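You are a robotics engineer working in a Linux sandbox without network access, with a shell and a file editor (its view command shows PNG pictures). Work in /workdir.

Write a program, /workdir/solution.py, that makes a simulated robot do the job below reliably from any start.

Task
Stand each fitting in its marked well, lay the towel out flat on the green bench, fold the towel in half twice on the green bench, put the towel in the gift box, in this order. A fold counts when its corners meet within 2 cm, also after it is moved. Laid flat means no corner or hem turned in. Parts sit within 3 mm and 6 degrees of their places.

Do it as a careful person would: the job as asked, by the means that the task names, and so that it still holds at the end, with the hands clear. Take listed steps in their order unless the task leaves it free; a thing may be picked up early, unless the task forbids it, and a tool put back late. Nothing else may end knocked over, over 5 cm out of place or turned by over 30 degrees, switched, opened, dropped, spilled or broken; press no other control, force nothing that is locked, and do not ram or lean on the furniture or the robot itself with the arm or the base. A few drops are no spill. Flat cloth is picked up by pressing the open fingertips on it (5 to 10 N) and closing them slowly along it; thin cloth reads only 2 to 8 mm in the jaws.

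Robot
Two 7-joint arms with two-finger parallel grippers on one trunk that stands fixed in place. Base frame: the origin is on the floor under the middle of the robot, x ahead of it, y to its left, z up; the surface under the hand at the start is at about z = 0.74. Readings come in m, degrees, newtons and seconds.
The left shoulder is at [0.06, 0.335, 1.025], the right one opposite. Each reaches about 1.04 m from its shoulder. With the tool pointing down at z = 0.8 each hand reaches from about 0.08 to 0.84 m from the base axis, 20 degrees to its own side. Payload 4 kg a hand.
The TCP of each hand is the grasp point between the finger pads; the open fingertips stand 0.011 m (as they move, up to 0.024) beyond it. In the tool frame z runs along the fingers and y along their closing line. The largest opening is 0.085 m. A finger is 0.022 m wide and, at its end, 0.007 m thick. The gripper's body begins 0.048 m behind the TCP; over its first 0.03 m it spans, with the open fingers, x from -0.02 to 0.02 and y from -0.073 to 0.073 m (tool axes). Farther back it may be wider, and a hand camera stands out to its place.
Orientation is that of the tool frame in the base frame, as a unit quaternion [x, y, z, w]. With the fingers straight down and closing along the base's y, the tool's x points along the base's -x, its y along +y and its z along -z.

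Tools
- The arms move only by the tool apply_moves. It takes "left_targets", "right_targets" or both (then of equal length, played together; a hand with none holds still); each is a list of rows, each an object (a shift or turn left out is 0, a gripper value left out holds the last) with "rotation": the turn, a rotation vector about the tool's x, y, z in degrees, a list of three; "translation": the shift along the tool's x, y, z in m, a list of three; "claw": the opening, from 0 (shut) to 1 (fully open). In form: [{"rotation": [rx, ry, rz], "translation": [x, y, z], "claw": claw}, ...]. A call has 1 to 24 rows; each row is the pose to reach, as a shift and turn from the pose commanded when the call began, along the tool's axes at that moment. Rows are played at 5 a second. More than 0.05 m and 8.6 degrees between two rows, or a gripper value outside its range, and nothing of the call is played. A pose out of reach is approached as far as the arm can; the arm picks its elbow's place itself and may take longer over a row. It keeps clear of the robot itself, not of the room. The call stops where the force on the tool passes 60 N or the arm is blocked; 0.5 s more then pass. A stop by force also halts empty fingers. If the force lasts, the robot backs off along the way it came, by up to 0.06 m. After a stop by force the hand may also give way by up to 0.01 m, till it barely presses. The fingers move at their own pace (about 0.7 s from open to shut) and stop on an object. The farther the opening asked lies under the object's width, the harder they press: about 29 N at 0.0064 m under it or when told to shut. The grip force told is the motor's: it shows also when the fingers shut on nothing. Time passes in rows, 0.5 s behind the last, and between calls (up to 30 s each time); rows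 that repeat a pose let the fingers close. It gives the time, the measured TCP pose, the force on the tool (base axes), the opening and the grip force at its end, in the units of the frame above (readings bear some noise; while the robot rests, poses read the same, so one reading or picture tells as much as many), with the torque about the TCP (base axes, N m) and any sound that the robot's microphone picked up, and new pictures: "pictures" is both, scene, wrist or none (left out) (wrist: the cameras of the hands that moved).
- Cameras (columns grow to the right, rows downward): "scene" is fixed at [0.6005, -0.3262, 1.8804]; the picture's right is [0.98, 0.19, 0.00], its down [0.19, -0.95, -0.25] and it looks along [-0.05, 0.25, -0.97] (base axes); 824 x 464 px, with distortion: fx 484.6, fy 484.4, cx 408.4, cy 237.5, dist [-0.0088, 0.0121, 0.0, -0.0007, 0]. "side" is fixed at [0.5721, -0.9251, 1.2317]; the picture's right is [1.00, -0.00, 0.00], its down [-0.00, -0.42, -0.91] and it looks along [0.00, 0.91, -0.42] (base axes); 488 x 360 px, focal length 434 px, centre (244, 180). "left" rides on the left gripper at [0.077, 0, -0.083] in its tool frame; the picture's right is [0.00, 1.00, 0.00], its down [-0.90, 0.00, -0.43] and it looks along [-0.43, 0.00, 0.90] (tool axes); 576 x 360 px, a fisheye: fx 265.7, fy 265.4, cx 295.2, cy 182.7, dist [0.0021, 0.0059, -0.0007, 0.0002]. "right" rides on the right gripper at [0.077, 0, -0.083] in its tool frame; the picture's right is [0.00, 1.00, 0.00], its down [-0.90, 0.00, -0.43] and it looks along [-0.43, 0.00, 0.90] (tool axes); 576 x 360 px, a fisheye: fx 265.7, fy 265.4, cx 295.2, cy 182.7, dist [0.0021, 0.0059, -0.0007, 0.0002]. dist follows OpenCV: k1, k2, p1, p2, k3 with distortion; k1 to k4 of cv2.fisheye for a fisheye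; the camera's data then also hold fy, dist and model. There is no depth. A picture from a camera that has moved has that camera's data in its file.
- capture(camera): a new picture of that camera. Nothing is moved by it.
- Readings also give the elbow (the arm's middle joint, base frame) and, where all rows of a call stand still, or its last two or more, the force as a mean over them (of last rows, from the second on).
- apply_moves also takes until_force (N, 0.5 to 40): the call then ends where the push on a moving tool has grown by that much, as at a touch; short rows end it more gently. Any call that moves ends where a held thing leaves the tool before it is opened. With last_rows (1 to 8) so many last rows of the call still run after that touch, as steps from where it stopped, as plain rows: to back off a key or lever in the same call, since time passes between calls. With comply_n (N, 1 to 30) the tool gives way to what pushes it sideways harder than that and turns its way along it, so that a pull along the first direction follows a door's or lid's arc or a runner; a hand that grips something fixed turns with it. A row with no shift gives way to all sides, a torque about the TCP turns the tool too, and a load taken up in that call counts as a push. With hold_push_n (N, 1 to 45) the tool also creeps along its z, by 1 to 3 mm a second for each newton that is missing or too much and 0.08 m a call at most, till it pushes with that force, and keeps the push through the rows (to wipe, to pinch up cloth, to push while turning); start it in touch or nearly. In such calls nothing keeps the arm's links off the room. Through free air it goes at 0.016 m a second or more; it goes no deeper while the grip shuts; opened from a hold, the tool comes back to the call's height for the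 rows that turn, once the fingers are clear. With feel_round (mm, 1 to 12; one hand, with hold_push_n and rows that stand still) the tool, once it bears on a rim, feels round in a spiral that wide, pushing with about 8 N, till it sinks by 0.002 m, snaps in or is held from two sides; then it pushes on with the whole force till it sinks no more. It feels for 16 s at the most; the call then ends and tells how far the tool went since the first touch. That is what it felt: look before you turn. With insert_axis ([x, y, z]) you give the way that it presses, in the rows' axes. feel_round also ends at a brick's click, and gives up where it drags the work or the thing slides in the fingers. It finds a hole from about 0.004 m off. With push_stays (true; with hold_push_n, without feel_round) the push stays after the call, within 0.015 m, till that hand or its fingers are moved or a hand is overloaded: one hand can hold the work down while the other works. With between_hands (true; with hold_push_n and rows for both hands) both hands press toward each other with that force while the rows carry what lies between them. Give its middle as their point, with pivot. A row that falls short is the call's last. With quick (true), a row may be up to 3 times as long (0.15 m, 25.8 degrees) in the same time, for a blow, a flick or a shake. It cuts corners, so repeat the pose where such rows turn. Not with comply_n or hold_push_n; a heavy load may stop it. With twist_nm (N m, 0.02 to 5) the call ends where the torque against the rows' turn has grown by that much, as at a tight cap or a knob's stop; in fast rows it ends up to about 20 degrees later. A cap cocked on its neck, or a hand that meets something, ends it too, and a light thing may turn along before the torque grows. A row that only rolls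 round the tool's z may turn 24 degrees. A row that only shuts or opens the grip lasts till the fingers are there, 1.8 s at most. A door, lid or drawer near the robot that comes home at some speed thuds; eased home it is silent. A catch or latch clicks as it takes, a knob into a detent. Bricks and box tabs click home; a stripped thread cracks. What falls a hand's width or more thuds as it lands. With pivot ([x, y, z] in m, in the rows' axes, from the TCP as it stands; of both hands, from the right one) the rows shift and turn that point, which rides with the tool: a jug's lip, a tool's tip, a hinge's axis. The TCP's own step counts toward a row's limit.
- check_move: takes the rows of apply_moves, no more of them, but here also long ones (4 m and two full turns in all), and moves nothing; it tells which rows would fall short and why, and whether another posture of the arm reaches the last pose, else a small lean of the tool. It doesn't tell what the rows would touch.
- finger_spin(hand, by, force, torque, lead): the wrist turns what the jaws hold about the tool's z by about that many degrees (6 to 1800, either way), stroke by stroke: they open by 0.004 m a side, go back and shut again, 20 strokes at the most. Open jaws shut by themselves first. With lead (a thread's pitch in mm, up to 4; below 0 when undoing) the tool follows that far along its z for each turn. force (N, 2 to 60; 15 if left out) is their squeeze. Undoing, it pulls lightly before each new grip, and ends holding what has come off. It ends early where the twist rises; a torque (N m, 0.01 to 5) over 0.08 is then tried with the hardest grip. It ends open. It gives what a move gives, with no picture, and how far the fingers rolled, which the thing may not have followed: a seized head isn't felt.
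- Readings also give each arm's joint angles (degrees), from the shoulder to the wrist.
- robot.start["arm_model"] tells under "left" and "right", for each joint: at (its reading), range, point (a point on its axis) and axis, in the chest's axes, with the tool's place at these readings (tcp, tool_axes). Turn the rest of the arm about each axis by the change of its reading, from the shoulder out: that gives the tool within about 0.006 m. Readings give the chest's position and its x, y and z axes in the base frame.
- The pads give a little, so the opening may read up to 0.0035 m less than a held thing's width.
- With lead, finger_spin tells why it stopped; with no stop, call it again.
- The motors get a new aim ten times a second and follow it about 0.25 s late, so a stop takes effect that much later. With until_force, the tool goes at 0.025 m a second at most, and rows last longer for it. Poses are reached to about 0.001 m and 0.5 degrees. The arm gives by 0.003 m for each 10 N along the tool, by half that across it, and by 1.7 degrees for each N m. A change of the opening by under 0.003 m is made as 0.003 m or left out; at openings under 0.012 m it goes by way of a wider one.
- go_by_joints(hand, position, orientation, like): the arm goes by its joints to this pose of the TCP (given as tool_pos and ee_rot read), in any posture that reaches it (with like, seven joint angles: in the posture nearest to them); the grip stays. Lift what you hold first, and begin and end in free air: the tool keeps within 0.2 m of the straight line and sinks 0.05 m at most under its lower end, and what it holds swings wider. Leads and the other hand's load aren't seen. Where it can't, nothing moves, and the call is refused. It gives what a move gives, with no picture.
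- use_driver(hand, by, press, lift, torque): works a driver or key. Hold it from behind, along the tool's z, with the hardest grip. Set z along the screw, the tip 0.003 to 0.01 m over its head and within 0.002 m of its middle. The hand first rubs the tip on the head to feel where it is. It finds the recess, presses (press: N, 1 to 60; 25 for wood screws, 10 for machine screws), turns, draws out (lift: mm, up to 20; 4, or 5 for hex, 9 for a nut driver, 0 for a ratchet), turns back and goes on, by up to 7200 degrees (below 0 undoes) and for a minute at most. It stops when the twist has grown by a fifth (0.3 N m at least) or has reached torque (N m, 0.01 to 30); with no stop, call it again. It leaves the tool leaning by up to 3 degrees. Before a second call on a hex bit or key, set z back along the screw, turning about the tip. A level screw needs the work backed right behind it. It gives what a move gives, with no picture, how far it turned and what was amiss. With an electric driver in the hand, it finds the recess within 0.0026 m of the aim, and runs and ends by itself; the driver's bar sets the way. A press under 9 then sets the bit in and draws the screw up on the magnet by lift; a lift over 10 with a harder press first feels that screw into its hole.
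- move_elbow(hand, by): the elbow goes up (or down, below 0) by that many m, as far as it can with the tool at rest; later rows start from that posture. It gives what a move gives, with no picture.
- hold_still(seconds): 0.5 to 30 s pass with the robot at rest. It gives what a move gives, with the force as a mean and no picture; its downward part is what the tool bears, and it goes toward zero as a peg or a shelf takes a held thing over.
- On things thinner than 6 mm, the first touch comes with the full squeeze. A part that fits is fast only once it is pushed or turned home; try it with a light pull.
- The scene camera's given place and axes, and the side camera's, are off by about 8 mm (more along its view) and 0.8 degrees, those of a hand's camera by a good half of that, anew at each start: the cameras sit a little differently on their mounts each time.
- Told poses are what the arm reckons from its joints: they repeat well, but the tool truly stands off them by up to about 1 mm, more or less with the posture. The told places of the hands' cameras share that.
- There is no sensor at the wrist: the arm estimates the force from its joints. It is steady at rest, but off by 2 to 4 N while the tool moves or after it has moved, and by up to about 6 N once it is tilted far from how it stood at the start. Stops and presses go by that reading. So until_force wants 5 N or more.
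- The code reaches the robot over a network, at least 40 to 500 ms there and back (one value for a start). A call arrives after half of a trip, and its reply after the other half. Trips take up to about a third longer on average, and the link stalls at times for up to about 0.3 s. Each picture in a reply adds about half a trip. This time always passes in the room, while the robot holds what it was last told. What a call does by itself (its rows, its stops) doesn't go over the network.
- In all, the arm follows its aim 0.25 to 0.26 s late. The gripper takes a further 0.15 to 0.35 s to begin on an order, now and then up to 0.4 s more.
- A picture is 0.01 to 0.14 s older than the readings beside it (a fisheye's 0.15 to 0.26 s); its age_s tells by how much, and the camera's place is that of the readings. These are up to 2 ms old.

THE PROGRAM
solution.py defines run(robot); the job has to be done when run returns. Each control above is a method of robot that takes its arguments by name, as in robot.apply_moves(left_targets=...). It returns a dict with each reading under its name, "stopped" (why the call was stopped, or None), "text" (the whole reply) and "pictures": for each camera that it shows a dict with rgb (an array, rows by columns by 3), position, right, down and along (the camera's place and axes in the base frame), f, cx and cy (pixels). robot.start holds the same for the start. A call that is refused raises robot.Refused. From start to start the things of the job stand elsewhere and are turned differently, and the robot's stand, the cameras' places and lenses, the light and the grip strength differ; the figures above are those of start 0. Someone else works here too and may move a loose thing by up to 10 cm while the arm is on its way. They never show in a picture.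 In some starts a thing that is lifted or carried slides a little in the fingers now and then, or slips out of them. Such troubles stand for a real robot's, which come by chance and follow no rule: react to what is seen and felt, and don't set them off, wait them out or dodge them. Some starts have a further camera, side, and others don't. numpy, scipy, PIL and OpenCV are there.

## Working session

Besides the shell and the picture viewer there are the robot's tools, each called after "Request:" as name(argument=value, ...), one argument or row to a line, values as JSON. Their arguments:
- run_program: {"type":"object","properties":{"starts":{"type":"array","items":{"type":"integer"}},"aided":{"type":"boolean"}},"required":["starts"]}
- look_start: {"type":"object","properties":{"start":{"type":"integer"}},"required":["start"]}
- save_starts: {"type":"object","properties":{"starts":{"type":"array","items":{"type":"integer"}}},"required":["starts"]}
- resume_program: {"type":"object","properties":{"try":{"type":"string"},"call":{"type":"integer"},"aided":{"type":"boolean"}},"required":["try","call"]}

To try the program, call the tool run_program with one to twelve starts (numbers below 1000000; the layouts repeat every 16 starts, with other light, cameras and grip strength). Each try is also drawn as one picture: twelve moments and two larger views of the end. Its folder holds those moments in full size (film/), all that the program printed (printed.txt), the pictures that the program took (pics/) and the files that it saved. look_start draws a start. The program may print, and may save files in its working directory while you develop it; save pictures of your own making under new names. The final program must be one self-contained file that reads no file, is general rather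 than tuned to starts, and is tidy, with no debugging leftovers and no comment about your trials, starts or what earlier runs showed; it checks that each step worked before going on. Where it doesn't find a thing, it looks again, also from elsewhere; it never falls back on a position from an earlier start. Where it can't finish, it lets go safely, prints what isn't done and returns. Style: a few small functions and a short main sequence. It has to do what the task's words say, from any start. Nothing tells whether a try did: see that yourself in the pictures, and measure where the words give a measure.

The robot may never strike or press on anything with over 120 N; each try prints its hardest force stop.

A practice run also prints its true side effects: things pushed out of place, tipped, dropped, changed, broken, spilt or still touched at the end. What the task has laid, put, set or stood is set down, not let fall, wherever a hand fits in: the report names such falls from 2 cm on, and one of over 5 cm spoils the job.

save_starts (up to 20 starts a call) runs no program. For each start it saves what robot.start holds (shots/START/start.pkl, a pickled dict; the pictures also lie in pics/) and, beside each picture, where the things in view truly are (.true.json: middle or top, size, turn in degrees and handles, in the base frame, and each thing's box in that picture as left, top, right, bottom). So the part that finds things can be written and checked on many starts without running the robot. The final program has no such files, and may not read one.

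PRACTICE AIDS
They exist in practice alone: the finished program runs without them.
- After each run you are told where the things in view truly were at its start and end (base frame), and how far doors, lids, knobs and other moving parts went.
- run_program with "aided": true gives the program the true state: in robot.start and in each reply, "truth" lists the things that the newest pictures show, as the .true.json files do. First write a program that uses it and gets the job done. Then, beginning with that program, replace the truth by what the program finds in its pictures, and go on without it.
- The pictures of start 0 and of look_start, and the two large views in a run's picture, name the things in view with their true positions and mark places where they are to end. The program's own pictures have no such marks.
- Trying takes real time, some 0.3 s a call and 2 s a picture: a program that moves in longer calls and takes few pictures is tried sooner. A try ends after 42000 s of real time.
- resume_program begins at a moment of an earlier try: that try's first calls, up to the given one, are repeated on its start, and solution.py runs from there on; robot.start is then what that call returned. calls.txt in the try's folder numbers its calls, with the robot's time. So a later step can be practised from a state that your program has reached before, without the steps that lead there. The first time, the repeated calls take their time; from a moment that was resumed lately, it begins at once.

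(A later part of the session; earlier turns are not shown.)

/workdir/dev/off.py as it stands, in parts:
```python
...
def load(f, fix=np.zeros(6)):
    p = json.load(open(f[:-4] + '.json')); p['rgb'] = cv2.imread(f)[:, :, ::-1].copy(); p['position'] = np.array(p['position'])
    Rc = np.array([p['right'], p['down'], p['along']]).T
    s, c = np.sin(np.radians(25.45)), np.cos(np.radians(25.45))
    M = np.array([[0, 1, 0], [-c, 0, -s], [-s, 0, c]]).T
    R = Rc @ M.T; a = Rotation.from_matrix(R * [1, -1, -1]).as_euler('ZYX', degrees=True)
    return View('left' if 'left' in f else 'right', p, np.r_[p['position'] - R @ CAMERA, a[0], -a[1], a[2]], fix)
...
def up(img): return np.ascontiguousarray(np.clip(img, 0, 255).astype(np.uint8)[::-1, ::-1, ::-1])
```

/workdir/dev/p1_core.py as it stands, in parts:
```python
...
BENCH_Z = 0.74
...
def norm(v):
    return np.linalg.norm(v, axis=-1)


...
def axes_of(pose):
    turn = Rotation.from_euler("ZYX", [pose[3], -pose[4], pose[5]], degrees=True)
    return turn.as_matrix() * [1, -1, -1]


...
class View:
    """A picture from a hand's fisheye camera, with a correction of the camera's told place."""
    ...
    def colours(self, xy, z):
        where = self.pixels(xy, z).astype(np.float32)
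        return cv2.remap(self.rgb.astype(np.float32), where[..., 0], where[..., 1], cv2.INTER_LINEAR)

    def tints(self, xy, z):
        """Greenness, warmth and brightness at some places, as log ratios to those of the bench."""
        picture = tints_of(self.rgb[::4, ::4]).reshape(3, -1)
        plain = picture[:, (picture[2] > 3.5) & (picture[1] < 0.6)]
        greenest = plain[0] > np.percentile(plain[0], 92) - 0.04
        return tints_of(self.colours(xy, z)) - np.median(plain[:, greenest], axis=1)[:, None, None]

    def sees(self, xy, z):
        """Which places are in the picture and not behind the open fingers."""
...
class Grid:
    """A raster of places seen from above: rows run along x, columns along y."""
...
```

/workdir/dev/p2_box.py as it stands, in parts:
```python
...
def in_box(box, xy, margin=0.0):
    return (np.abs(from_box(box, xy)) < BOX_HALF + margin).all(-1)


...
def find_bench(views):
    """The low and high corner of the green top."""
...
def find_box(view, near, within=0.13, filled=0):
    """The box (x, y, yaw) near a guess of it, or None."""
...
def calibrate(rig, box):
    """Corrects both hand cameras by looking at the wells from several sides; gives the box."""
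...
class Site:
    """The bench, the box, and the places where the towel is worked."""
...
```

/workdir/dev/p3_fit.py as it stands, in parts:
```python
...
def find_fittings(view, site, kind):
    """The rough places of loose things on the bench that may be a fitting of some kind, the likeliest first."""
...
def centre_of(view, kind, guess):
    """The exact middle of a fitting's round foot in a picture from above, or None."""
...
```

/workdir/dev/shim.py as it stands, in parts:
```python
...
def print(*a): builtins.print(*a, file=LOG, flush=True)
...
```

```bash
cd /workdir; cat dev/p6_*.py; cat dev/shim.py; cat dev/e13.py; cat dev/mk.sh
```

```text
# ---------------------------------------------------------------- laying flat, folding, boxing

def survey_towel(rig, site):
    """The towel's outline, with both hands out of the way."""
    rig.park("right")
    outline = scan(rig, "left", site, site.middle)
    return outline


def has_size(outline, size, under, over):
    """Whether an outline is a full rectangle of about some size."""
    if outline.area < 0.9 * size.prod():
        return False
    found = outline.rectangle()[2]
    return (found > size - under).all() and (found < size + over).all() and abs(outline.area / found.prod() - 1) < 0.05


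def is_flat(outline):
    return has_size(outline, TOWEL, (0.012, 0.022), 0.012) and sum(corner.clean for corner in outline.corners()) == 4


def pinch_tip(rig, hand, outline, tip):
    """Takes a narrow tip of the towel by closing across it."""
    inward = unit(outline.grid.xy[outline.mask & (norm(outline.grid.xy - tip) < 0.06)].mean(0) - tip)
    pose = pinch_pose(rig.arms[hand], tip + 0.028 * inward, along(bearing(inward) + 90))
    pinch(rig, {hand: (pose, 0.005 * inward)}, 0.07)


def pinch_corner(rig, hand, corner, toward):
    """Takes a corner by a pleat across the edge that leads toward a place."""
    held, other = sorted(corner.edges, key=lambda edge: edge @ (corner.point - toward))
    pose = pinch_pose(rig.arms[hand], corner.point + 0.025 * held + 0.016 * other, held, 0)
    pinch(rig, {hand: (pose, 0.015 * held)}, 0.034)


def open_edge(outline, laid):
    """The corners, by hand, of a long edge with no cloth over it, rather not the one laid last; or None."""
    found, shortest = [], 0.27 if outline.area > 0.72 * TOWEL.prod() else 0.33
    for corner, partner in itertools.permutations(outline.corners(), 2):
        line = partner.point - corner.point
        if corner.clean and shortest < norm(line) < 0.425 and abs(line[1]) > 0.24 and (corner.edges @ unit(line)).max() > 0.87:
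            shown = outline.hem(corner.point, partner.point)
            again = bool(laid) and abs(corner.point[0] + line[0] / 2 - laid[-1]) < 0.1
            if shown > 0.55:
                merit = min(shown, 0.9) + 0.15 * partner.clean + min(norm(line), 0.38) - 0.22 * again
                found.append((merit, line[1] > 0, (corner, partner)))
    if not found:
        return None
    _, leftward, pair = max(found, key=lambda entry: entry[0])
    return dict(zip(HANDS, pair[::-1] if leftward else pair))


def spread_by_edge(rig, site, outline, corners):
    """Lifts the towel by the corners of a long edge and draws it out; gives where along x that edge ends."""
    square = [hand for hand, corner in corners.items() if corner.clean or corner.angle > 70]
    for hand, corner in corners.items():
        if hand in square:
            pinch_corner(rig, hand, corner, corners[OTHER[hand]].point)
        else:
            pinch_tip(rig, hand, outline, corner.point)
    left, right = (corner.point for corner in corners.values())
    away = cross(left - right, outline.middle - right) > 0
    span = norm(rig.tip("left") - rig.tip("right"))
    if len(square) == 2:
        span = min(span + 0.025, TOWEL[1] - 0.082)
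    end = site.middle + (0.155 if away else -0.15, 0)
    lay_between(rig, end, 0 if away else 180, 0.25, span, path=DRAG)
    for hand, arm in rig.arms.items():
        if hand in square:
            unpinch(rig, hand, 0.04, (0, 0.02 * arm.side))
        else:
            release(rig, [hand])
    return end[0]


def spread_heap(rig, site, outline, attempt, again):
    """Hangs the towel from hand to hand till two opposite corners are held, and lays it down by them."""
    tips = sorted(outline.corners(), key=lambda c: c.angle / 3000 - norm(c.point - outline.middle) - 0.1 * c.clean)
    tips = [corner.point for corner in tips[:2]] + [outline.line[norm(outline.line - outline.middle).argmax()]]
    pinch_tip(rig, "left", outline, tips[attempt % len(tips)])
    hang(rig, site, "left")
    span = 0
    for turn, lower in enumerate(("right", "left") * 2):
        before, span = span, take_lowest(rig, lower) - 0.005
        if span > 0.405 and (turn or not again) or span > 0.34 and before > 0.27 or turn == 3:
            break
        hand_over(rig, site, lower, span)
    places = half_level(rig, lower, span)
    carry(rig, {hand: reaching(arm, places[hand][:2], places[hand][2], arm.azimuth(places[hand]))
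                for hand, arm in rig.arms.items()})
    lay_between(rig, site.middle + (0.13, -0.01), 0, 0.23, min(span, 0.385), {"left": -90, "right": 90}, low=0.025)
    release(rig, HANDS)


def fetch_towel(rig, site):
    """Brings the towel back to the free part of the bench from wherever it lies."""
    rig.park("left")
    for spot in (site.box[:2], site.hanging, site.box[:2] + (0.25, 0)):
        outline = scan(rig, "right", site, spot)
        free = in_compartment(site.box, outline.grid.xy, -0.045) | ~in_box(site.box, outline.grid.xy, 0.045)
        depth = ndimage.distance_transform_edt(outline.mask) * outline.grid.cell * free
        if depth.max() > 0.01:
            place = outline.grid.place(np.unravel_index(depth.argmax(), depth.shape))
            pinch(rig, {"right": (pinch_pose(rig.arms["right"], place, along(90)), np.zeros(2))}, 0.07, 10)
            lay(rig, {"right": site.middle - (0.06, 0.05)}, along(180), 0.2, {"right": 45}, low=0.03, path=HIGH)
            release(rig, ["right"], 0.06)
            return
    raise Mishap("the towel isn't in sight")


def set_down(rig, site, hands):
    span = norm(rig.tip("left") - rig.tip("right")) if len(hands) > 1 else 0.0
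    for z in (1.2, BENCH_Z + 0.04):
        rig.move({hand: reaching(rig.arms[hand], site.middle + (0, rig.arms[hand].side * span / 2), z,
                                 rig.arms[hand].azimuth(site.middle)) for hand in hands})


def recover(rig, site):
    """Takes empty hands away, and sets down the cloth that the others still hold."""
    held = [hand for hand in HANDS if holds(rig, [hand])]
    for hand in (hand for hand in HANDS if hand not in held):
        with contextlib.suppress(Mishap):
            rig.stay([hand], OPEN)
            rig.lift([hand], max(0.9 - rig.tip(hand)[2], 0.0))
            rig.park(hand)
    if held:
        with contextlib.suppress(Mishap):
            if max(rig.tip(hand)[2] for hand in held) > 0.8:
                set_down(rig, site, held)
        with contextlib.suppress(Mishap):
            release(rig, held)


def lay_flat(rig, site, anew):
    """Spreads the towel till it lies flat, anew even if it does so already; gives its outline."""
    laid, areas, fresh = [], [], False
    for attempt in range(30):
        try:
            outline = survey_towel(rig, site)
            if is_flat(outline) and (attempt or not anew):
                return outline
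            if outline.area < 0.01 or in_box(site.box, outline.line, -0.01).any():
                fetch_towel(rig, site)
                continue
            areas.append(outline.area / TOWEL.prod())
            stuck = len(areas) > 3 and max(areas[-2:]) < min(max(areas[:-2]) + 0.02, 0.9) or len(areas) > 7
            promising = areas[-1] > (0.38 if fresh else 0.72) and not stuck
            corners, again, fresh = promising and open_edge(outline, laid), fresh, False
            if corners:
                laid.append(spread_by_edge(rig, site, outline, corners))
            else:
                laid, areas = [], []
                spread_heap(rig, site, outline, attempt // 2, again)
                fresh = True
        except Mishap:
            recover(rig, site)
    raise Failed("the towel isn't flat")


def scoop(rig, edges, outward, plies, heading=0, onward=np.zeros(6)):
    """Takes all plies at a place on an edge with each hand: the inner finger stays, the outer one sweeps the edge in."""
    opening = {1: 0.04, 2: 0.06, 4: 0.08}[plies]
    poses = {hand: pinch_pose(rig.arms[hand], edge - (opening / 2 - 0.008) * outward, outward, heading, onward)
             for hand, edge in edges.items()}
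    pinch(rig, {hand: (pose, -0.45 * opening * outward) for hand, pose in poses.items()},
          opening, 7 if plies == 1 else 11, 0.0034 * plies)


def fold_over(rig, edges, goals, outward, plies, heading, lean=0):
    """Carries an edge over in an arc, sets it on the opposite one and sweeps it flat; a lean gives more reach."""
    reach = max(norm(goals[hand] - edge) for hand, edge in edges.items()) + 0.03
    scoop(rig, edges, outward, plies, heading, np.r_[-reach * outward, 0.07, 0, 0, lean])
    arcs = {}
    for hand, edge in edges.items():
        tip, pose = rig.tip(hand), rig.pose(hand)
        way = goals[hand] - edge + (2 * (edge - tip[:2]) @ outward + 0.009) * outward
        arcs[hand] = [pose_at(tip[:2] + share * way, tip[2] + up * norm(way), *pose[3:5], share * lean)
                      for share, up in ((0.05, 0.1), (0.5, 0.41), (0.85, 0.21), (1, 0.053))]
    carry(rig, arcs, 0.02)
    rig.stay(edges, 0.04)
    rig.move({hand: [shifted(rig.pose(hand), -0.06 * outward, up) for up in (0.003, 0.07)] for hand in edges}, step=0.012)


def fold_lengthwise(rig, site, outline):
    """Carries the near long edge over to the far one, a little to the right: the second fold draws it back."""
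    corners = np.array(sorted((corner.point for corner in outline.corners() if corner.clean), key=lambda xy: xy[0]))
    near, far = (pair[np.argsort(-pair[:, 1])] for pair in (corners[:2], corners[2:]))
    leftward = unit((near + far)[0] - (near + far)[1])
    outward = along(bearing(leftward) + 90)
    span = norm(near[0] - near[1]) - 0.1
    spans = span, min(norm(far[0] - far[1]) - 0.1, span + 0.008)
    edges, goals = ({hand: pair.mean(0) + (arm.side * length / 2 - shift) * unit(pair[0] - pair[1])
                     for hand, arm in rig.arms.items()} for pair, length, shift in zip((near, far), spans, (0, 0.005)))
    goals["right"] -= 0.01 * outward
    fold_over(rig, edges, goals, outward, 1, -90, 15)


def fold_across(rig, site, outline):
    """Carries the left end of the doubled towel over to the right end."""
    (left, outward), (right, _) = outline.end(1), outline.end(-1)
    fold_over(rig, {"left": left}, {"left": right}, outward, 2, 0)


def box_towel(rig, site, outline):
    """Lifts the folded towel by its open end and lays it into the compartment."""
    follow_box(rig, site, len(WELL_KINDS))
    end, outward = outline.end(-1)
    scoop(rig, {"right": end}, outward, 4)
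    way, tilt = along(site.box[2] + 180), rig.pose("right")[4]
    end = on_box(site.box, COMPARTMENT - (0.043, 0))
    lay(rig, {"right": end}, way, 0.15, {"right": site.box[2] - 90}, tilt, low=0.022, path=OVER_RIM)
    shifts = [shifted(rig.pose("right"), 0.025 * share * way) for share in (0.3, 0.6, 1, 1)]
    rig.move({"right": shifts}, [0.035, 0.05, 0.065])
    rig.lift(["right"], 0.09)


def square_up(rig, box, outline):
    """Slides the towel by its folded end till the layers of its open end lie against the box's wall."""
    own = from_box(box, outline.line) - COMPARTMENT
    side = np.percentile(own[:, 1], 10)
    front = own[own[:, 1] < side + 0.03, 0].min()
    slide = (front + COMPARTMENT_HALF[0] + 0.014) * along(box[2] + 180)
    spot = on_box(box, COMPARTMENT + (front + 0.15, np.clip(side + 0.06, -0.03, 0.03)))
    pose = pinch_pose(rig.arms["right"], spot, along(box[2] + 90), 0, np.r_[slide, 0, 0, 0, 0])
    rig.travel("right", shifted(pose, z=0.1), [pose], 0.07)
    rig.move({"right": shifted(pose, z=0.045)}, 0.07, rest=1)
    rig.move({"right": pose}, step=0.004, until_force=6)
    rig.move({"right": shifted(rig.pose("right"), slide)}, step=0.004, rest=1)
    rig.lift(["right"], 0.08, step=0.015)


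def folds_of(outline):
    """How often the towel is neatly folded, by its outline; None if it isn't."""
    if is_flat(outline):
        return 0
    for folds, (size, over) in enumerate(((TOWEL / (2, 1), 0.01), (TOWEL / 2, 0.014)), 1):
        if has_size(outline, size, (0.01, 0.02), over):
            return folds
    return None


def settle_in_box(rig, site):
    """Squares the towel up in the box; tells whether it lies there folded."""
    for squared in (False, True):
        follow_box(rig, site, len(WELL_KINDS))
        outline = scan(rig, "right", site, site.box[:2], 0.33)
        if outline.area < 0.01 or not in_compartment(site.box, outline.line, 0.015).all():
            return False
        if squared:
            return folds_of(outline) == 2
        square_up(rig, site.box, outline)


def fold_and_box(rig, site, outline):
    """Folds the flat towel twice and puts it in the box; tells whether all of that worked."""
    folds = 0
    for _ in range(6):
        try:
            (fold_lengthwise, fold_across, box_towel)[folds](rig, site, outline)
            if folds == 2:
                return settle_in_box(rig, site)
        except Mishap:
            recover(rig, site)
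        outline = survey_towel(rig, site)
        if folds_of(outline) not in (folds, folds + 1):
            return False
        folds = folds_of(outline)
    return False


def pack_towel(rig, site):
    """Flattens, folds and boxes the towel, from the start again if a fold comes out askew."""
    for attempt in range(4):
        with contextlib.suppress(Mishap):
            if fold_and_box(rig, site, lay_flat(rig, site, attempt > 0)):
                return
    raise Failed("the towel isn't folded twice and in the box")


def withdraw(rig):
    """Lowers what a hand still holds till it rests, lets go and parks both hands."""
    for hand in HANDS:
        with contextlib.suppress(Mishap, rig.robot.Refused):
            if holds(rig, [hand]):
                rig.move({hand: shifted(rig.pose(hand), z=BENCH_Z - rig.tip(hand)[2])}, step=0.005, until_force=6)
                release(rig, [hand])
            rig.park(hand)


def run(robot):
    rig = Rig(robot)
    undone = ["fittings in their wells", "towel folded and in the box"]
    try:
        site = survey(rig)
        stand_fittings(rig, site)
        undone.pop(0)
        pack_towel(rig, site)
    except (Failed, Mishap, robot.Refused) as trouble:
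        print(f"Not done: {', '.join(undone)} ({trouble})")
    withdraw(rig)


# ---- development shim
import time, pickle, os, sys, builtins
np.set_printoptions(precision=4, suppress=True, linewidth=200)
LOG = open('log.txt', 'w')
def print(*a): builtins.print(*a, file=LOG, flush=True)
class Spy:
    def __init__(s, robot): s.r = robot; s.start = robot.start; s.Refused = robot.Refused; s.n = 0; s.log = []; s.truth = robot.start.get('truth'); s.lastT = None
    def __getattr__(s, name):
        f = getattr(s.r, name)
        def call(**kw):
            t = time.time(); s.n += 1
            try: L = f(**kw)
            except s.Refused as e: print(s.n, name, 'REFUSED', e); raise
            fr = sys._getframe(1); who = []
            while fr and fr.f_code.co_name != 'run': who.append(fr.f_code.co_name); fr = fr.f_back
            who = [w for w in who if w not in ('move', 'stay', '_w', '<lambda>')][:2]
            o = []
            for h in HANDS:
                if h + '_targets' in kw or kw.get('hand') == h:
                    a = Rotation.from_matrix(Rotation.from_quat(L[h + '_ee_rot']).as_matrix() * [1, -1, -1]).as_euler('ZYX', degrees=True) * [1, -1, 1]
                    o.append('%s %.4f %.4f %.4f h%.0f t%.0f r%.0f w%.1f F%.0f,%.0f,%.0f' % (h[0].upper(), *L[h + '_tool_pos'], *a, L[h + '_width'] * 1000, *L[h + '_ft_force']))
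            print(s.n, '%.0fs(%.0f)' % (L.get('clock', 0), time.time() - t), '<'.join(who), *o, '!' + L['stopped'][15:75] if L['stopped'] else '', 'PIC' if L.get('pictures') else '')
            if 'feel_round' in kw: print('   ', L['text'].splitlines()[-2:])
            for c, p in (L.get('pictures') or {}).items():
                os.makedirs('v', exist_ok=True); cv2.imwrite('v/%03d_%s.png' % (s.n, c), p['rgb'][..., ::-1])
                import json; json.dump({k: np.array(v).tolist() for k, v in p.items() if k != 'rgb'}, open('v/%03d_%s.json' % (s.n, c), 'w'))
            if L.get('truth'):
                s.truth = L['truth'] + [x for x in s.truth or [] if x['name'] not in [y['name'] for y in L['truth']]]
                for x in L['truth']:
                    if x['name'] == 'towel' and x['own_corners'] != s.lastT: s.lastT = x['own_corners']; print('      T', str(x['own_corners']).replace('0.', '.').replace(', ', ' '), x['lies_open'], x['top_z'])
            if name != 'capture': s.log.append((s.n, {k: v for k, v in L.items() if k not in ('pictures', 'text')}))
            return L
        return call
def save_state(rig, name, **kw):
    pickle.dump(dict(arms={h: a.__dict__ for h, a in rig.arms.items()}, fix=rig.camera_fix, heading=dict(rig.heading), call=rig.robot.n, reply={k: v for k, v in rig.reply.items() if k != 'pictures'}, **kw), open(name + '.pkl', 'wb'))
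    print('STATE', name, rig.robot.n)
def resume(robot):
    import glob
    spy = Spy(robot); best = None
    r = robot.hold_still(seconds=0.5)
    for f in glob.glob('/workdir/runs/*/*.pkl'):
        if f.endswith('log.pkl'): continue
        s = pickle.load(open(f, 'rb'))
        if 'arms' not in s or 'box' not in s: continue
        d = abs(s['reply']['clock'] - r['clock']) / 100 + sum(np.abs(np.array(s['reply'][h + '_joint angles']) - r[h + '_joint angles']).sum() for h in HANDS)
        if best is None or d < best[0]: best = d, f, s
    d, f, s = best; print('RESUME', f, d, r['clock'], s['reply']['clock'])
    rig = Rig.__new__(Rig); rig.robot = spy; rig.arms = {}
    for h in HANDS: rig.arms[h] = Arm.__new__(Arm); rig.arms[h].__dict__.update(s['arms'][h])
    rig.heading, rig.camera_fix = s['heading'], s['fix']; spy.n = s['call'] + 1; rig.note(r)
    return spy, rig, s['bench'], s['box'], os.path.basename(f)[:-4]
def snap(rig):
    for cam in ('scene', 'side'):
        try: rig.robot.capture(camera=cam)
        except rig.robot.Refused: pass
def show(rig, o):
    if o.area < .005: print('OUTLINE none'); return
    c, ax, size = o.rectangle()
    print('OUTLINE area %.3f' % (o.area / .108), 'c', c, 'ang %.0f' % wrap(bearing(ax[0]), 180), 'size', size, [(c.point.round(3).tolist(), round(c.angle), int(c.clean)) for c in o.corners()])

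def wrap_fn(name, before=None, after=None):
    f = globals()[name]
    def _w(*a, **k):
        if before: before(*a, **k)
        r = f(*a, **k)
        if after: after(r, *a, **k)
        return r
    globals()[name] = _w
def _mis(s, *a): Exception.__init__(s, *a); print('MISHAP', *a)
Mishap.__init__ = _mis
def _scene(rig):
    if rig.robot.truth is not None: rig.robot.capture(camera='scene')
def _st(name): return lambda rig, site, *a: (_scene(rig), save_state(rig, name, bench=site.bench, box=site.box))
def _cut(rig, site, o, *a):
    if rig.reply['clock'] > CUT: raise Failed('cut')
wrap_fn('scan', after=lambda o, rig, *a: (show(rig, o), _scene(rig)))
wrap_fn('take_lowest', after=lambda r, rig, h: print('SPAN', r - .005, 'w %.1f' % (rig.width(h) * 1000)))
wrap_fn('spread_heap', before=_cut)
wrap_fn('spread_by_edge', before=lambda rig, site, o, c: (_cut(rig, site, o), print('EDGE', cross(c['left'].point - c['right'].point, o.middle - c['right'].point) > 0, norm(c['left'].point - c['right'].point))))
wrap_fn('pinch_tip', before=lambda rig, h, o, t: print('TIP', t))
wrap_fn('pinch_corner', before=lambda rig, h, c, t: print('CORNER', h, c))
wrap_fn('lay', after=lambda r, rig, *a, **k: snap(rig))
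wrap_fn('recover', before=lambda rig, site: snap(rig))
wrap_fn('stand_fittings', after=lambda r, rig, site: _st('fit')(rig, site))
wrap_fn('fold_lengthwise', before=_st('flat')); wrap_fn('fold_across', before=_st('fold1')); wrap_fn('box_towel', before=_st('fold2'))
wrap_fn('square_up', before=lambda rig, *a: (_scene(rig), print('LAID')))
wrap_fn('fold_and_box', after=lambda r, rig, *a: (snap(rig), print('RESULT', r)))
wrap_fn('find_fittings', after=lambda r, v, s, kind: print('KNOWN', kind, r))
wrap_fn('head_of', after=lambda r, v, kind, g: print('HEAD', kind, r))
wrap_fn('follow_box', after=lambda r, rig, site, n: print('BOX', site.box))
_run = run
def run(robot):
    spy = Spy(robot)
    try: _run(spy)
    finally: pickle.dump(spy.log, open('log.pkl', 'wb'))
CUT = 950
#!/bin/bash
cd /workdir; cat dev/p[0-9]_*.py dev/shim.py $1 > solution.py; python3 -m py_compile solution.py; date
```

```bash
cd /workdir; sed -n 1,140p runs/022_start51/log.txt | cut -c1-190; cat dev/off.py
```

```text
1 6s(9) survey L 0.4928 0.2165 1.0668 h-14 t23 r-0 w85.3 F-2,0,-0 R 0.4919 -0.1870 1.0647 h14 t23 r0 w85.3 F0,-0,-1  
      T [[.333 .313 .748] [.438 .29 .743] [.534 .273 .743] [.37 .324 .761]] 0.19 0.821
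2 6s(3) survey L 0.4899 0.2201 1.0712 h0 t25 r0 w85.3 F-4,0,0 R 0.4904 -0.1805 1.0712 h-0 t25 r0 w85.3 F0,-1,-1  
3 7s(3) look<survey L 0.4903 0.2197 1.0712 h-0 t25 r0 w85.3 F-3,-0,0  PIC
4 8s(3) look<survey R 0.4904 -0.1805 1.0712 h-0 t25 r0 w85.3 F0,-1,-1  PIC
5 10s(3) travel<look_at R 0.3344 -0.1995 1.0318 h26 t25 r-0 w85.3 F0,-0,0  
6 11s(3) look<look_at R 0.3348 -0.1995 1.0323 h26 t25 r0 w85.3 F-0,-0,0  PIC
7 14s(5) travel<park R 0.4159 -0.3605 1.0724 h0 t10 r0 w85.3 F-1,1,-0  
8 18s(10) travel<look_at L 0.3024 -0.2215 0.8534 h-18 t25 r-0 w85.3 F-3,0,-1  
9 20s(5) look<look_at L 0.3010 -0.2223 0.8519 h-18 t25 r-0 w85.3 F-4,1,-1  PIC
10 23s(7) travel<look_at L 0.3624 -0.1918 0.8538 h-109 t25 r-0 w85.3 F-2,-2,-1  
11 29s(14) go_by_joints<set_posture L 0.3609 -0.1920 0.8516 h-108 t25 r-0 w85.3 F-2,-2,0  
12 29s(5) look<look_at L 0.3611 -0.1920 0.8517 h-108 t25 r0 w85.3 F-2,-2,0  PIC
13 34s(10) travel<park L 0.3399 0.3608 1.1019 h-0 t-0 r-0 w85.3 F-2,1,-0  
14 37s(8) go_by_joints<set_posture L 0.3402 0.3600 1.1037 h-0 t-0 r-0 w85.3 F-3,-0,1  
15 40s(9) travel<look_at R 0.3241 -0.1956 0.8514 h-62 t25 r-0 w85.3 F0,-1,-1  
16 41s(5) look<look_at R 0.3241 -0.1957 0.8514 h-61 t25 r-0 w85.3 F0,-1,-1  PIC
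17 45s(9) travel<look_at R 0.3413 -0.2391 0.8623 h19 t5 r0 w85.3 F-1,-0,0  
18 46s(4) look<look_at R 0.3413 -0.2392 0.8622 h19 t5 r0 w85.3 F-1,-1,0  PIC
19 49s(9) travel<look_at R 0.3529 -0.2835 0.8522 h99 t25 r-0 w85.3 F-1,-0,1  
20 54s(11) go_by_joints<set_posture R 0.3537 -0.2836 0.8522 h99 t25 r0 w85.3 F-2,1,-1  
21 55s(4) look<look_at R 0.3534 -0.2836 0.8520 h99 t25 r0 w85.3 F-2,1,-1  PIC
22 62s(14) travel<look_at R 0.5697 -0.1859 0.9930 h16 t25 r0 w85.3 F-1,-1,0  
23 62s(4) look<look_at R 0.5698 -0.1858 0.9932 h16 t25 r0 w85.3 F-1,-1,0  PIC
KNOWN plug [array([ 0.5447, -0.2431]), array([ 0.576 , -0.0195])]
24 66s(9) travel<pick_fitting R 0.5294 -0.2467 0.8081 h11 t35 r-0 w85.3 F-0,-1,-1  
25 74s(22) go_by_joints<set_posture R 0.5295 -0.2454 0.8074 h11 t35 r-0 w85.3 F-0,-1,-1  
26 75s(4) look<pick_fitting R 0.5295 -0.2456 0.8075 h11 t35 r-0 w85.3 F-0,-1,-1  PIC
KNOWN plug [array([ 0.5454, -0.2423]), array([ 0.5752, -0.0225])]
27 76s(4) grip_head<pick_fitting R 0.5359 -0.2445 0.8129 h11 t35 r1 w42.1 F-0,-0,-0  
28 78s(6) grip_head<pick_fitting R 0.5357 -0.2442 0.7817 h11 t35 r-0 w42.1 F0,-1,0  
29 79s(2) grip_head<pick_fitting R 0.5361 -0.2441 0.7815 h11 t35 r-0 w42.1 F-0,-1,0  
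30 81s(5) grip_head<pick_fitting R 0.5361 -0.2441 0.7815 h11 t35 r-0 w15.7 F-0,-0,0  
31 83s(5) pick_fitting<stand_fitting R 0.5358 -0.2451 0.8281 h10 t35 r0 w15.7 F0,-0,-1  
32 87s(14) stand_fitting<stand_fittings R 0.2796 -0.2934 0.8262 h117 t35 r-0 w15.7 F-3,-1,1  
33 88s(4) look<stand_fitting R 0.2797 -0.2933 0.8263 h117 t35 r-0 w15.7 F-3,-1,1  PIC
34 89s(2) lift<stand_fitting R 0.2801 -0.2938 0.8280 h117 t35 r-0 w15.7 F-2,0,1  
35 95s(16) stand_fitting<stand_fittings R 0.5364 -0.2450 0.8115 h11 t35 r-0 w15.7 F-0,0,-0  
36 96s(3) stand_fitting<stand_fittings R 0.5352 -0.2448 0.7938 h11 t35 r-0 w15.7 F0,-0,0  
37 98s(5) stand_fitting<stand_fittings R 0.5364 -0.2444 0.7813 h11 t35 r-0 w15.7 F-0,0,2  
38 98s(2) let_go<stand_fitting R 0.5364 -0.2444 0.7801 h10 t35 r0 w24.3 F1,-0,0  
39 100s(2) lift<let_go R 0.5358 -0.2446 0.8407 h10 t35 r0 w24.3 F0,0,-0  
40 102s(5) travel<look_at R 0.2990 -0.1760 0.9920 h34 t25 r-0 w84.8 F-2,0,-0  
41 103s(3) look<look_at R 0.2998 -0.1763 0.9916 h33 t25 r0 w84.8 F-1,0,-0  PIC
BOX [ 0.2962 -0.1532 -6.2914]
MISHAP the plug didn't get into its well
42 105s(6) travel<look_at R 0.3998 -0.3155 0.9922 h3 t25 r-0 w84.8 F-1,-1,-2  
43 106s(4) look<look_at R 0.3997 -0.3155 0.9923 h3 t25 r-0 w84.8 F-1,-1,-1  PIC
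KNOWN plug [array([ 0.5446, -0.247 ]), array([ 0.5729, -0.0272])]
44 110s(9) travel<pick_fitting R 0.5770 -0.0241 0.8071 h30 t45 r-0 w84.8 F-1,-1,-0  
45 111s(3) look<pick_fitting R 0.5769 -0.0246 0.8074 h31 t45 r-0 w84.8 F-1,-1,-0  PIC
KNOWN plug []
MISHAP the plug wasn't picked up
46 115s(10) travel<park R 0.4183 -0.3609 1.0729 h0 t10 r0 w84.8 F0,0,-1  
47 118s(8) go_by_joints<set_posture R 0.4160 -0.3599 1.0727 h0 t10 r0 w84.8 F-1,-0,0  
48 120s(5) travel<look_at L 0.4965 0.1814 0.9917 h-20 t25 r0 w85.3 F-3,0,-1  
49 121s(3) look<look_at L 0.4967 0.1819 0.9924 h-20 t25 r0 w85.3 F-4,0,-0  PIC
KNOWN plug [array([ 0.5445, -0.2362]), array([ 0.5761, -0.0173])]
50 124s(5) travel<park L 0.3395 0.3593 1.1032 h-0 t0 r0 w85.3 F-4,0,1  
51 127s(9) travel<pick_fitting R 0.5298 -0.2397 0.8075 h12 t35 r-0 w84.8 F-0,-1,-0  
52 128s(4) look<pick_fitting R 0.5293 -0.2401 0.8071 h11 t35 r0 w84.8 F-0,-0,-0  PIC
KNOWN plug [array([ 0.5457, -0.2433]), array([ 0.5754, -0.0223]), array([0.5812, 0.0188])]
53 130s(5) grip_head<pick_fitting R 0.5356 -0.2458 0.8117 h11 t35 r-0 w42.1 F-0,1,0  
54 132s(5) grip_head<pick_fitting R 0.5367 -0.2449 0.7824 h11 t35 r0 w42.1 F0,-1,1  
55 133s(2) grip_head<pick_fitting R 0.5353 -0.2448 0.7814 h12 t35 r0 w42.1 F-0,0,1  
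56 135s(6) grip_head<pick_fitting R 0.5358 -0.2449 0.7819 h12 t35 r-0 w15.7 F-1,-0,1  
57 136s(6) pick_fitting<stand_fitting R 0.5357 -0.2459 0.8282 h12 t35 r0 w15.7 F-1,-1,-1  
58 142s(19) stand_fitting<stand_fittings R 0.2381 -0.3248 0.8272 h-168 t35 r-0 w15.7 F-0,1,-1  
59 144s(8) stand_fitting<stand_fittings R 0.2425 -0.2005 0.8279 h-144 t35 r0 w15.7 F-2,1,-1  
60 145s(5) look<stand_fitting R 0.2427 -0.2009 0.8279 h-144 t35 r0 w15.7 F-2,1,-1  PIC
61 146s(5) stand_fitting<stand_fittings R 0.2034 -0.2276 0.8280 h-144 t35 r0 w15.7 F-1,1,-1  
62 147s(4) seat_fitting<stand_fitting R 0.2027 -0.2286 0.7984 h-144 t35 r0 w15.7 F-1,0,0  
63 148s(3) seat_fitting<stand_fitting R 0.2030 -0.2271 0.7977 h-144 t35 r-0 w15.7 F-1,-0,-0  
64 150s(7) seat_fitting<stand_fitting R 0.2035 -0.2280 0.7846 h-144 t35 r-0 w15.7 F0,0,3  
65 152s(5) let_go<stand_fitting R 0.2033 -0.2281 0.7836 h-144 t35 r-0 w24.3 F-1,1,0  
66 152s(3) lift<let_go R 0.2027 -0.2283 0.8441 h-144 t34 r-0 w24.3 F-0,-0,-1  
67 158s(16) travel<look_at R 0.5308 -0.1896 0.9731 h39 t26 r-0 w84.8 F-0,0,-0  
68 159s(4) travel<look_at R 0.5719 -0.1845 0.9896 h16 t25 r0 w84.8 F-0,-0,-0  
69 162s(8) go_by_joints<set_posture R 0.5699 -0.1855 0.9918 h16 t25 r0 w84.8 F-1,0,-1  
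70 163s(4) look<look_at R 0.5701 -0.1855 0.9918 h16 t25 r0 w84.8 F-1,0,-1  PIC
KNOWN strainer [array([ 0.577 , -0.0201])]
71 166s(7) travel<pick_fitting R 0.5641 -0.0284 0.8074 h31 t35 r0 w84.8 F-1,-1,1  
72 166s(3) look<pick_fitting R 0.5642 -0.0285 0.8079 h31 t35 r0 w84.8 F-1,-1,1  PIC
KNOWN strainer []
MISHAP the strainer wasn't picked up
73 170s(11) travel<look_at R 0.3996 -0.3150 0.9920 h3 t25 r-0 w84.8 F-0,1,-0  
74 172s(5) look<look_at R 0.3983 -0.3148 0.9924 h3 t25 r-0 w84.8 F-0,1,-1  PIC
KNOWN strainer [array([ 0.5731, -0.0258])]
75 175s(10) travel<pick_fitting R 0.5603 -0.0339 0.8064 h31 t34 r-0 w84.8 F-0,-0,-0  
76 176s(4) look<pick_fitting R 0.5600 -0.0344 0.8070 h31 t35 r-0 w84.8 F0,0,-0  PIC
KNOWN strainer []
MISHAP the strainer wasn't picked up
77 179s(10) travel<park R 0.4156 -0.3614 1.0716 h0 t10 r0 w84.8 F0,0,-0  
78 182s(8) travel<look_at L 0.4964 0.1837 0.9915 h-19 t25 r0 w85.3 F-3,1,-1  
79 184s(7) look<look_at L 0.4970 0.1828 0.9913 h-19 t25 r0 w85.3 F-2,2,-1  PIC
KNOWN strainer [array([ 0.5753, -0.0169])]
80 186s(7) travel<park L 0.3403 0.3606 1.1038 h-0 t-0 r-0 w85.3 F-1,1,-1  
81 190s(11) travel<pick_fitting R 0.5640 -0.0249 0.8088 h31 t35 r0 w84.8 F-0,1,-0  
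82 190s(4) look<pick_fitting R 0.5637 -0.0250 0.8087 h31 t35 r0 w84.8 F-1,1,0  PIC
KNOWN strainer []
MISHAP the strainer wasn't picked up
83 194s(12) travel<look_at R 0.6191 -0.3146 0.9914 h2 t25 r-0 w84.8 F0,-0,0  
84 196s(8) look<look_at R 0.6183 -0.3151 0.9927 h2 t25 r-0 w84.8 F0,-0,-0  PIC
KNOWN strainer [array([ 0.5791, -0.0248])]
85 199s(12) travel<pick_fitting R 0.5663 -0.0316 0.8074 h31 t35 r0 w84.8 F-0,-0,0  
86 200s(5) look<pick_fitting R 0.5664 -0.0319 0.8076 h31 t35 r0 w84.8 F-0,-0,0  PIC
KNOWN strainer []
MISHAP the strainer wasn't picked up
87 204s(13) travel<park R 0.4163 -0.3593 1.0736 h-0 t10 r0 w84.8 F-1,0,-1  
88 206s(7) travel<look_at L 0.3132 0.1909 0.9917 h-29 t25 r0 w85.3 F-3,-0,-2  
89 207s(5) look<look_at L 0.3134 0.1910 0.9919 h-29 t25 r0 w85.3 F-3,-0,-1  PIC
KNOWN strainer []
90 210s(10) travel<park L 0.3411 0.3588 1.1031 h-0 t-0 r-0 w85.3 F-3,0,0  
91 213s(9) travel<look_at R 0.5693 -0.1868 0.9916 h16 t25 r0 w84.8 F0,-1,-1  
92 214s(4) look<look_at R 0.5692 -0.1866 0.9912 h16 t25 r0 w84.8 F0,-1,-1  PIC
KNOWN strainer [array([ 0.577, -0.02 ])]
93 216s(9) travel<pick_fitting R 0.5623 -0.0280 0.8083 h32 t35 r-0 w84.8 F-1,-1,1  
94 218s(5) look<pick_fitting R 0.5633 -0.0275 0.8078 h32 t35 r-0 w84.8 F-1,-1,0  PIC
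KNOWN strainer []
MISHAP the strainer wasn't picked up
95 221s(9) travel<look_at R 0.3978 -0.3157 0.9926 h3 t25 r0 w85.3 F-0,-1,0  
96 222s(4) look<look_at R 0.3984 -0.3156 0.9922 h3 t25 r0 w84.8 F-0,-1,-0  PIC
KNOWN strainer [array([ 0.5735, -0.0263])]
97 225s(11) travel<pick_fitting R 0.5598 -0.0340 0.8072 h31 t35 r-0 w84.8 F-0,0,-0  
98 226s(4) look<pick_fitting R 0.5598 -0.0340 0.8071 h31 t35 r-0 w84.8 F-1,0,0  PIC
KNOWN strainer []
MISHAP the strainer wasn't picked up
99 230s(11) travel<park R 0.4150 -0.3601 1.0728 h0 t10 r-0 w84.8 F1,-0,-2  
100 232s(9) travel<look_at L 0.4961 0.1832 0.9927 h-19 t25 r0 w85.3 F-4,0,-0  
101 233s(5) look<look_at L 0.4960 0.1832 0.9926 h-19 t25 r0 w85.3 F-4,0,-0  PIC
KNOWN strainer [array([ 0.576 , -0.0167])]
102 236s(8) travel<park L 0.3391 0.3595 1.1024 h0 t0 r0 w85.3 F-1,-1,2  
103 239s(11) travel<pick_fitting R 0.5633 -0.0242 0.8088 h31 t35 r0 w84.8 F-0,-1,0  
104 240s(4) look<pick_fitting R 0.5632 -0.0247 0.8086 h31 t35 r0 w84.8 F-0,-1,0  PIC
KNOWN strainer []
MISHAP the strainer wasn't picked up
105 244s(10) travel<look_at R 0.6199 -0.3143 0.9904 h2 t25 r0 w84.8 F1,0,-0  
106 245s(5) look<look_at R 0.6189 -0.3152 0.9909 h2 t25 r0 w84.8 F1,0,-0  PIC
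KNOWN strainer [array([ 0.5793, -0.025 ])]
107 249s(12) travel<pick_fitting R 0.5659 -0.0329 0.8081 h31 t35 r0 w84.8 F-1,-1,-0  
import json, glob, pickle, sys, os, time
for f in sorted(glob.glob('/workdir/dev/p[0-9]_*.py')): exec(compile(open(f).read(), f, 'exec'))
np.set_printoptions(precision=4, suppress=True, linewidth=200)
def load(f, fix=np.zeros(6)):
    p = json.load(open(f[:-4] + '.json')); p['rgb'] = cv2.imread(f)[:, :, ::-1].copy(); p['position'] = np.array(p['position'])
    Rc = np.array([p['right'], p['down'], p['along']]).T
    s, c = np.sin(np.radians(25.45)), np.cos(np.radians(25.45))
    M = np.array([[0, 1, 0], [-c, 0, -s], [-s, 0, c]]).T
    R = Rc @ M.T; a = Rotation.from_matrix(R * [1, -1, -1]).as_euler('ZYX', degrees=True)
    return View('left' if 'left' in f else 'right', p, np.r_[p['position'] - R @ CAMERA, a[0], -a[1], a[2]], fix)
def truth(st):
    T = {}
    for c in ('scene', 'left', 'right', 'side'):
        try: ts = json.load(open(f'/workdir/shots/{st%16}/pics/000_{c}.true.json'))['things']
        except FileNotFoundError: continue
        for t in ts:
            k = t['name'] + ('_top' if 'top' in t else ''); p = tuple(t.get('centre', t.get('top'))[:2])
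            if p not in T.setdefault(k, []): T[k].append(p)
    return {k: np.array(v) for k, v in T.items()}
def up(img): return np.ascontiguousarray(np.clip(img, 0, 255).astype(np.uint8)[::-1, ::-1, ::-1])
```

```bash
cd /workdir; cat > /tmp/h1.py <<'E'
exec(open('/workdir/dev/off.py').read())
d='/workdir/runs/022_start51/'
ims=[]
for n in ('072','082'):
    view=load(d+'v/%s_right.png'%n)
    site=Site(np.array([[0.185,-0.445],[0.785,0.485]]), np.array([0.2962,-0.1532,-6.3]))
    grid, z = Grid(site.bench[0] + 0.012, site.bench[1] - 0.012, 0.0015), BENCH_Z + 0.012
    greenness, warmth, light = view.tints(grid.xy, z)
    unseen = ndimage.binary_dilation(~view.sees(grid.xy, z), iterations=2)
    blocked = in_box(site.box, grid.xy, 0.003) | ndimage.binary_dilation(warmth > 0.6, iterations=4)
    teal = (greenness > 0.12) & (warmth < -0.2)
    odd = ndimage.binary_closing(((greenness < -0.06) | teal | (light < -1.0)) & ~blocked, iterations=2)
    for thinnest, smallest in ((4, 0.0004), (2, 0.00012)):
        labels, count = ndimage.label(ndimage.binary_opening(ndimage.binary_fill_holes(odd), iterations=thinnest))
        for blob in (labels == label for label in range(1, count + 1)):
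            place = grid.xy[blob].mean(0)
            if blob[tuple(((np.array([0.576,-0.021])-grid.low)/grid.cell).astype(int))] or norm(place-(0.576,-0.021))<0.1:
                print(n,thinnest,place,blob.sum()*grid.cell**2,unseen[blob].any(),np.percentile(light[blob], [10, 30, 95]),np.median(greenness[blob]))
    print(centre_of(view,'strainer',np.array([0.576,-0.021])))
    im=view.colours(grid.xy,z); im2=im.copy(); im2[odd]=(255,0,0); im2[unseen]*=0.4
    ims.append(np.hstack([up(im),up(im2)]))
cv2.imwrite('/tmp/o.png',np.vstack(ims))
E
python3 /tmp/h1.py
```

```text
072 4 [ 0.5753 -0.0144] 0.0016560000000000001 False [-0.5969 -0.4322  0.3508] -0.116901934
072 2 [ 0.5753 -0.0145] 0.00166275 False [-0.5955 -0.4328  0.3507] -0.116894364
[ 0.5754 -0.0144]
082 4 [ 0.5754 -0.0147] 0.0016515 False [-0.6031 -0.4451  0.3635] -0.11803925
082 2 [ 0.5753 -0.0146] 0.0016605 False [-0.6029 -0.4422  0.3608] -0.11799687
[ 0.5755 -0.0147]
```

View /tmp/o.png

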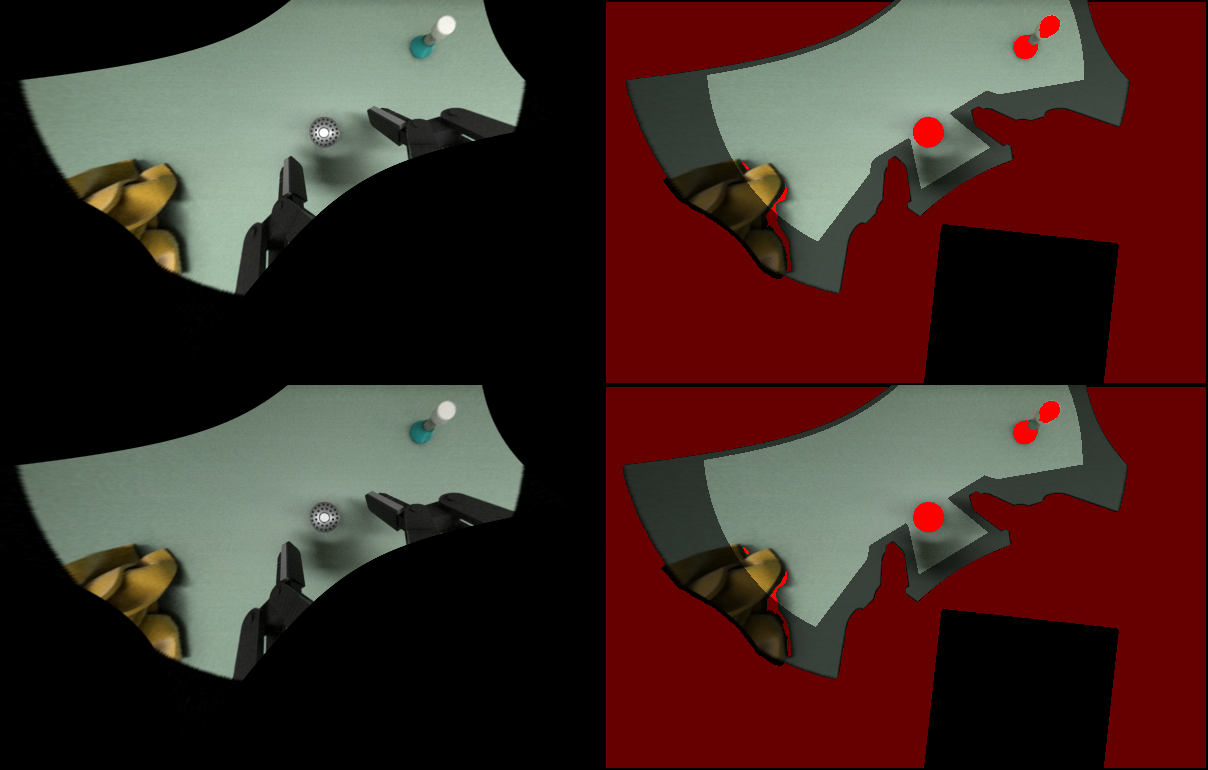

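```bash
cd /workdir; cat > /tmp/h2.py <<'E'
exec(open('/workdir/dev/off.py').read())
d='/workdir/runs/022_start51/'
class R:
    files=iter(['009_left','012_left','016_right','018_right','021_right'])
    camera_fix=None
    def look_at(s,*a): return load(d+'v/%s.png'%next(s.files))
    def park(s,h): pass
rig=R()
b0=find_box(load(d+'v/006_right.png'),np.array([0.335,-0.2,0]),0.2)
print(b0, calibrate(rig,b0), rig.camera_fix)
for n in ('045','072','082','076'):
    view=load(d+'v/%s_right.png'%n, rig.camera_fix['right'])
    site=Site(np.array([[0.185,-0.445],[0.785,0.485]]), np.array([0.2962,-0.1532,-6.3]))
    print(n, find_fittings(view,site,'strainer'))
    grid, z = Grid(site.bench[0] + 0.012, site.bench[1] - 0.012, 0.0015), BENCH_Z + 0.012
    greenness, warmth, light = view.tints(grid.xy, z)
    unseen = ndimage.binary_dilation(~view.sees(grid.xy, z), iterations=2)
    blocked = in_box(site.box, grid.xy, 0.003) | ndimage.binary_dilation(warmth > 0.6, iterations=4)
    teal = (greenness > 0.12) & (warmth < -0.2)
    odd = ndimage.binary_closing(((greenness < -0.06) | teal | (light < -1.0)) & ~blocked, iterations=2)
    for thinnest, smallest in ((4, 0.0004),):
        labels, count = ndimage.label(ndimage.binary_opening(ndimage.binary_fill_holes(odd), iterations=thinnest))
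        for blob in (labels == label for label in range(1, count + 1)):
            place = grid.xy[blob].mean(0)
            if norm(place-(0.576,-0.021))<0.05:
                print(n,thinnest,place,blob.sum()*grid.cell**2,unseen[blob].mean(),np.percentile(light[blob], [10, 30, 95]),np.median(greenness[blob]))
E
python3 /tmp/h2.py
```

```text
[ 0.35  -0.143  0.   ] [ 0.3463 -0.1456 -0.2916] {'left': array([-0.0034, -0.0004,  0.0142, -0.0009, -0.0022, -0.0014]), 'right': array([ 0.0013, -0.0001,  0.0091, -0.0135, -0.0011, -0.    ])}
045 [array([ 0.5755, -0.0158])]
045 4 [ 0.5755 -0.0158] 0.0014895 0.0 [-0.5407 -0.4054  0.3985] -0.11863834
072 [array([ 0.5755, -0.016 ])]
072 4 [ 0.5755 -0.016 ] 0.001476 0.0 [-0.5808 -0.4359  0.3388] -0.1165846
082 [array([ 0.5756, -0.0161])]
082 4 [ 0.5756 -0.0161] 0.00146925 0.0 [-0.6003 -0.4378  0.3669] -0.11854082
076 [array([ 0.5753, -0.0164])]
076 4 [ 0.5753 -0.0164] 0.00147825 0.0 [-0.5576 -0.4156  0.3681] -0.116749585
```

```bash
cd /workdir; cat >> /tmp/h2.py <<'E'
L=dict(pickle.load(open(d+'log.pkl','rb')))
def real(n,hand='right'):
    r=L[n]; turn = Rotation.from_quat(r[hand + "_ee_rot"]).as_matrix() * [1, -1, -1]
    h,t,ro=Rotation.from_matrix(turn).as_euler("ZYX", degrees=True)
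    return np.r_[r[hand+'_tool_pos'],h,-t,ro]
for n in (45,72,82,76):
    view=load(d+'v/%03d_right.png'%n, rig.camera_fix['right'])
    p=real(n); print(view.pose,p,(view.picture['position']-p[:3])@axes_of(p))
    view=View('right',view.picture,p,rig.camera_fix['right'])
    print(n, find_fittings(view,site,'strainer'))
    unseen = ndimage.binary_dilation(~view.sees(grid.xy, z), iterations=2)
    print(norm(grid.xy[unseen]-(0.5755,-0.016)).min())
E
python3 /tmp/h2.py | tail -12
```

```text
[ 0.5772 -0.0251  0.8067 30.6048 45.1929 -0.1805] [ 0.5769 -0.0246  0.8074 30.5212 45.2073 -0.0263] [ 0.0765  0.0003 -0.0825]
45 [array([ 0.5755, -0.0158])]
0.03783186487605425
[ 0.5644 -0.0286  0.8073 31.2965 35.0572 -0.0973] [ 0.5642 -0.0285  0.8079 31.2468 35.087   0.1045] [ 0.0768 -0.0001 -0.0824]
72 [array([ 0.5755, -0.016 ])]
0.03310589071449393
[ 0.5641 -0.0253  0.8079 31.3758 35.1284 -0.1462] [ 0.5637 -0.025   0.8087 31.2581 35.1922  0.0686] [ 0.0768  0.0001 -0.0822]
82 [array([ 0.5756, -0.0161])]
0.037821951298155146
[ 0.5602 -0.0344  0.8065 30.914  34.5774 -0.2082] [ 0.56   -0.0344  0.807  30.7542 34.5916 -0.1075] [ 0.0768 -0.0001 -0.0825]
76 [array([ 0.5753, -0.0164])]
0.030302640149003603
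```

```bash
cd /workdir; cat >> /tmp/h2.py <<'E'
print('---')
vs=[View(h,load(d+'v/%03d_%s.png'%(n,h)).picture,real(n,h),rig.camera_fix[h]) for n,h in ((3,'left'),(4,'right'),(6,'right'))]
b=find_bench(vs); print(b)
site.bench=b
view=View('right',load(d+'v/072_right.png').picture,real(72),rig.camera_fix['right'])
print(find_fittings(view,site,'strainer'))
grid, z = Grid(site.bench[0] + 0.012, site.bench[1] - 0.012, 0.0015), BENCH_Z + 0.012
greenness, warmth, light = view.tints(grid.xy, z)
blocked = in_box(site.box, grid.xy, 0.003) | ndimage.binary_dilation(warmth > 0.6, iterations=4)
teal = (greenness > 0.12) & (warmth < -0.2)
odd = ndimage.binary_closing(((greenness < -0.06) | teal | (light < -1.0)) & ~blocked, iterations=2)
print(odd.mean(), ndimage.binary_fill_holes(odd).mean())
im=view.colours(grid.xy,z); im2=im.copy(); im2[odd]=(255,0,0)
cv2.imwrite('/tmp/o.png',np.hstack([up(im),up(im2)]))
E
python3 /tmp/h2.py | tail -5
```

```text
---
[[ 0.174 -0.408]
 [ 0.798  0.544]]
[]
0.5865425289764281 0.8701187258026178
```

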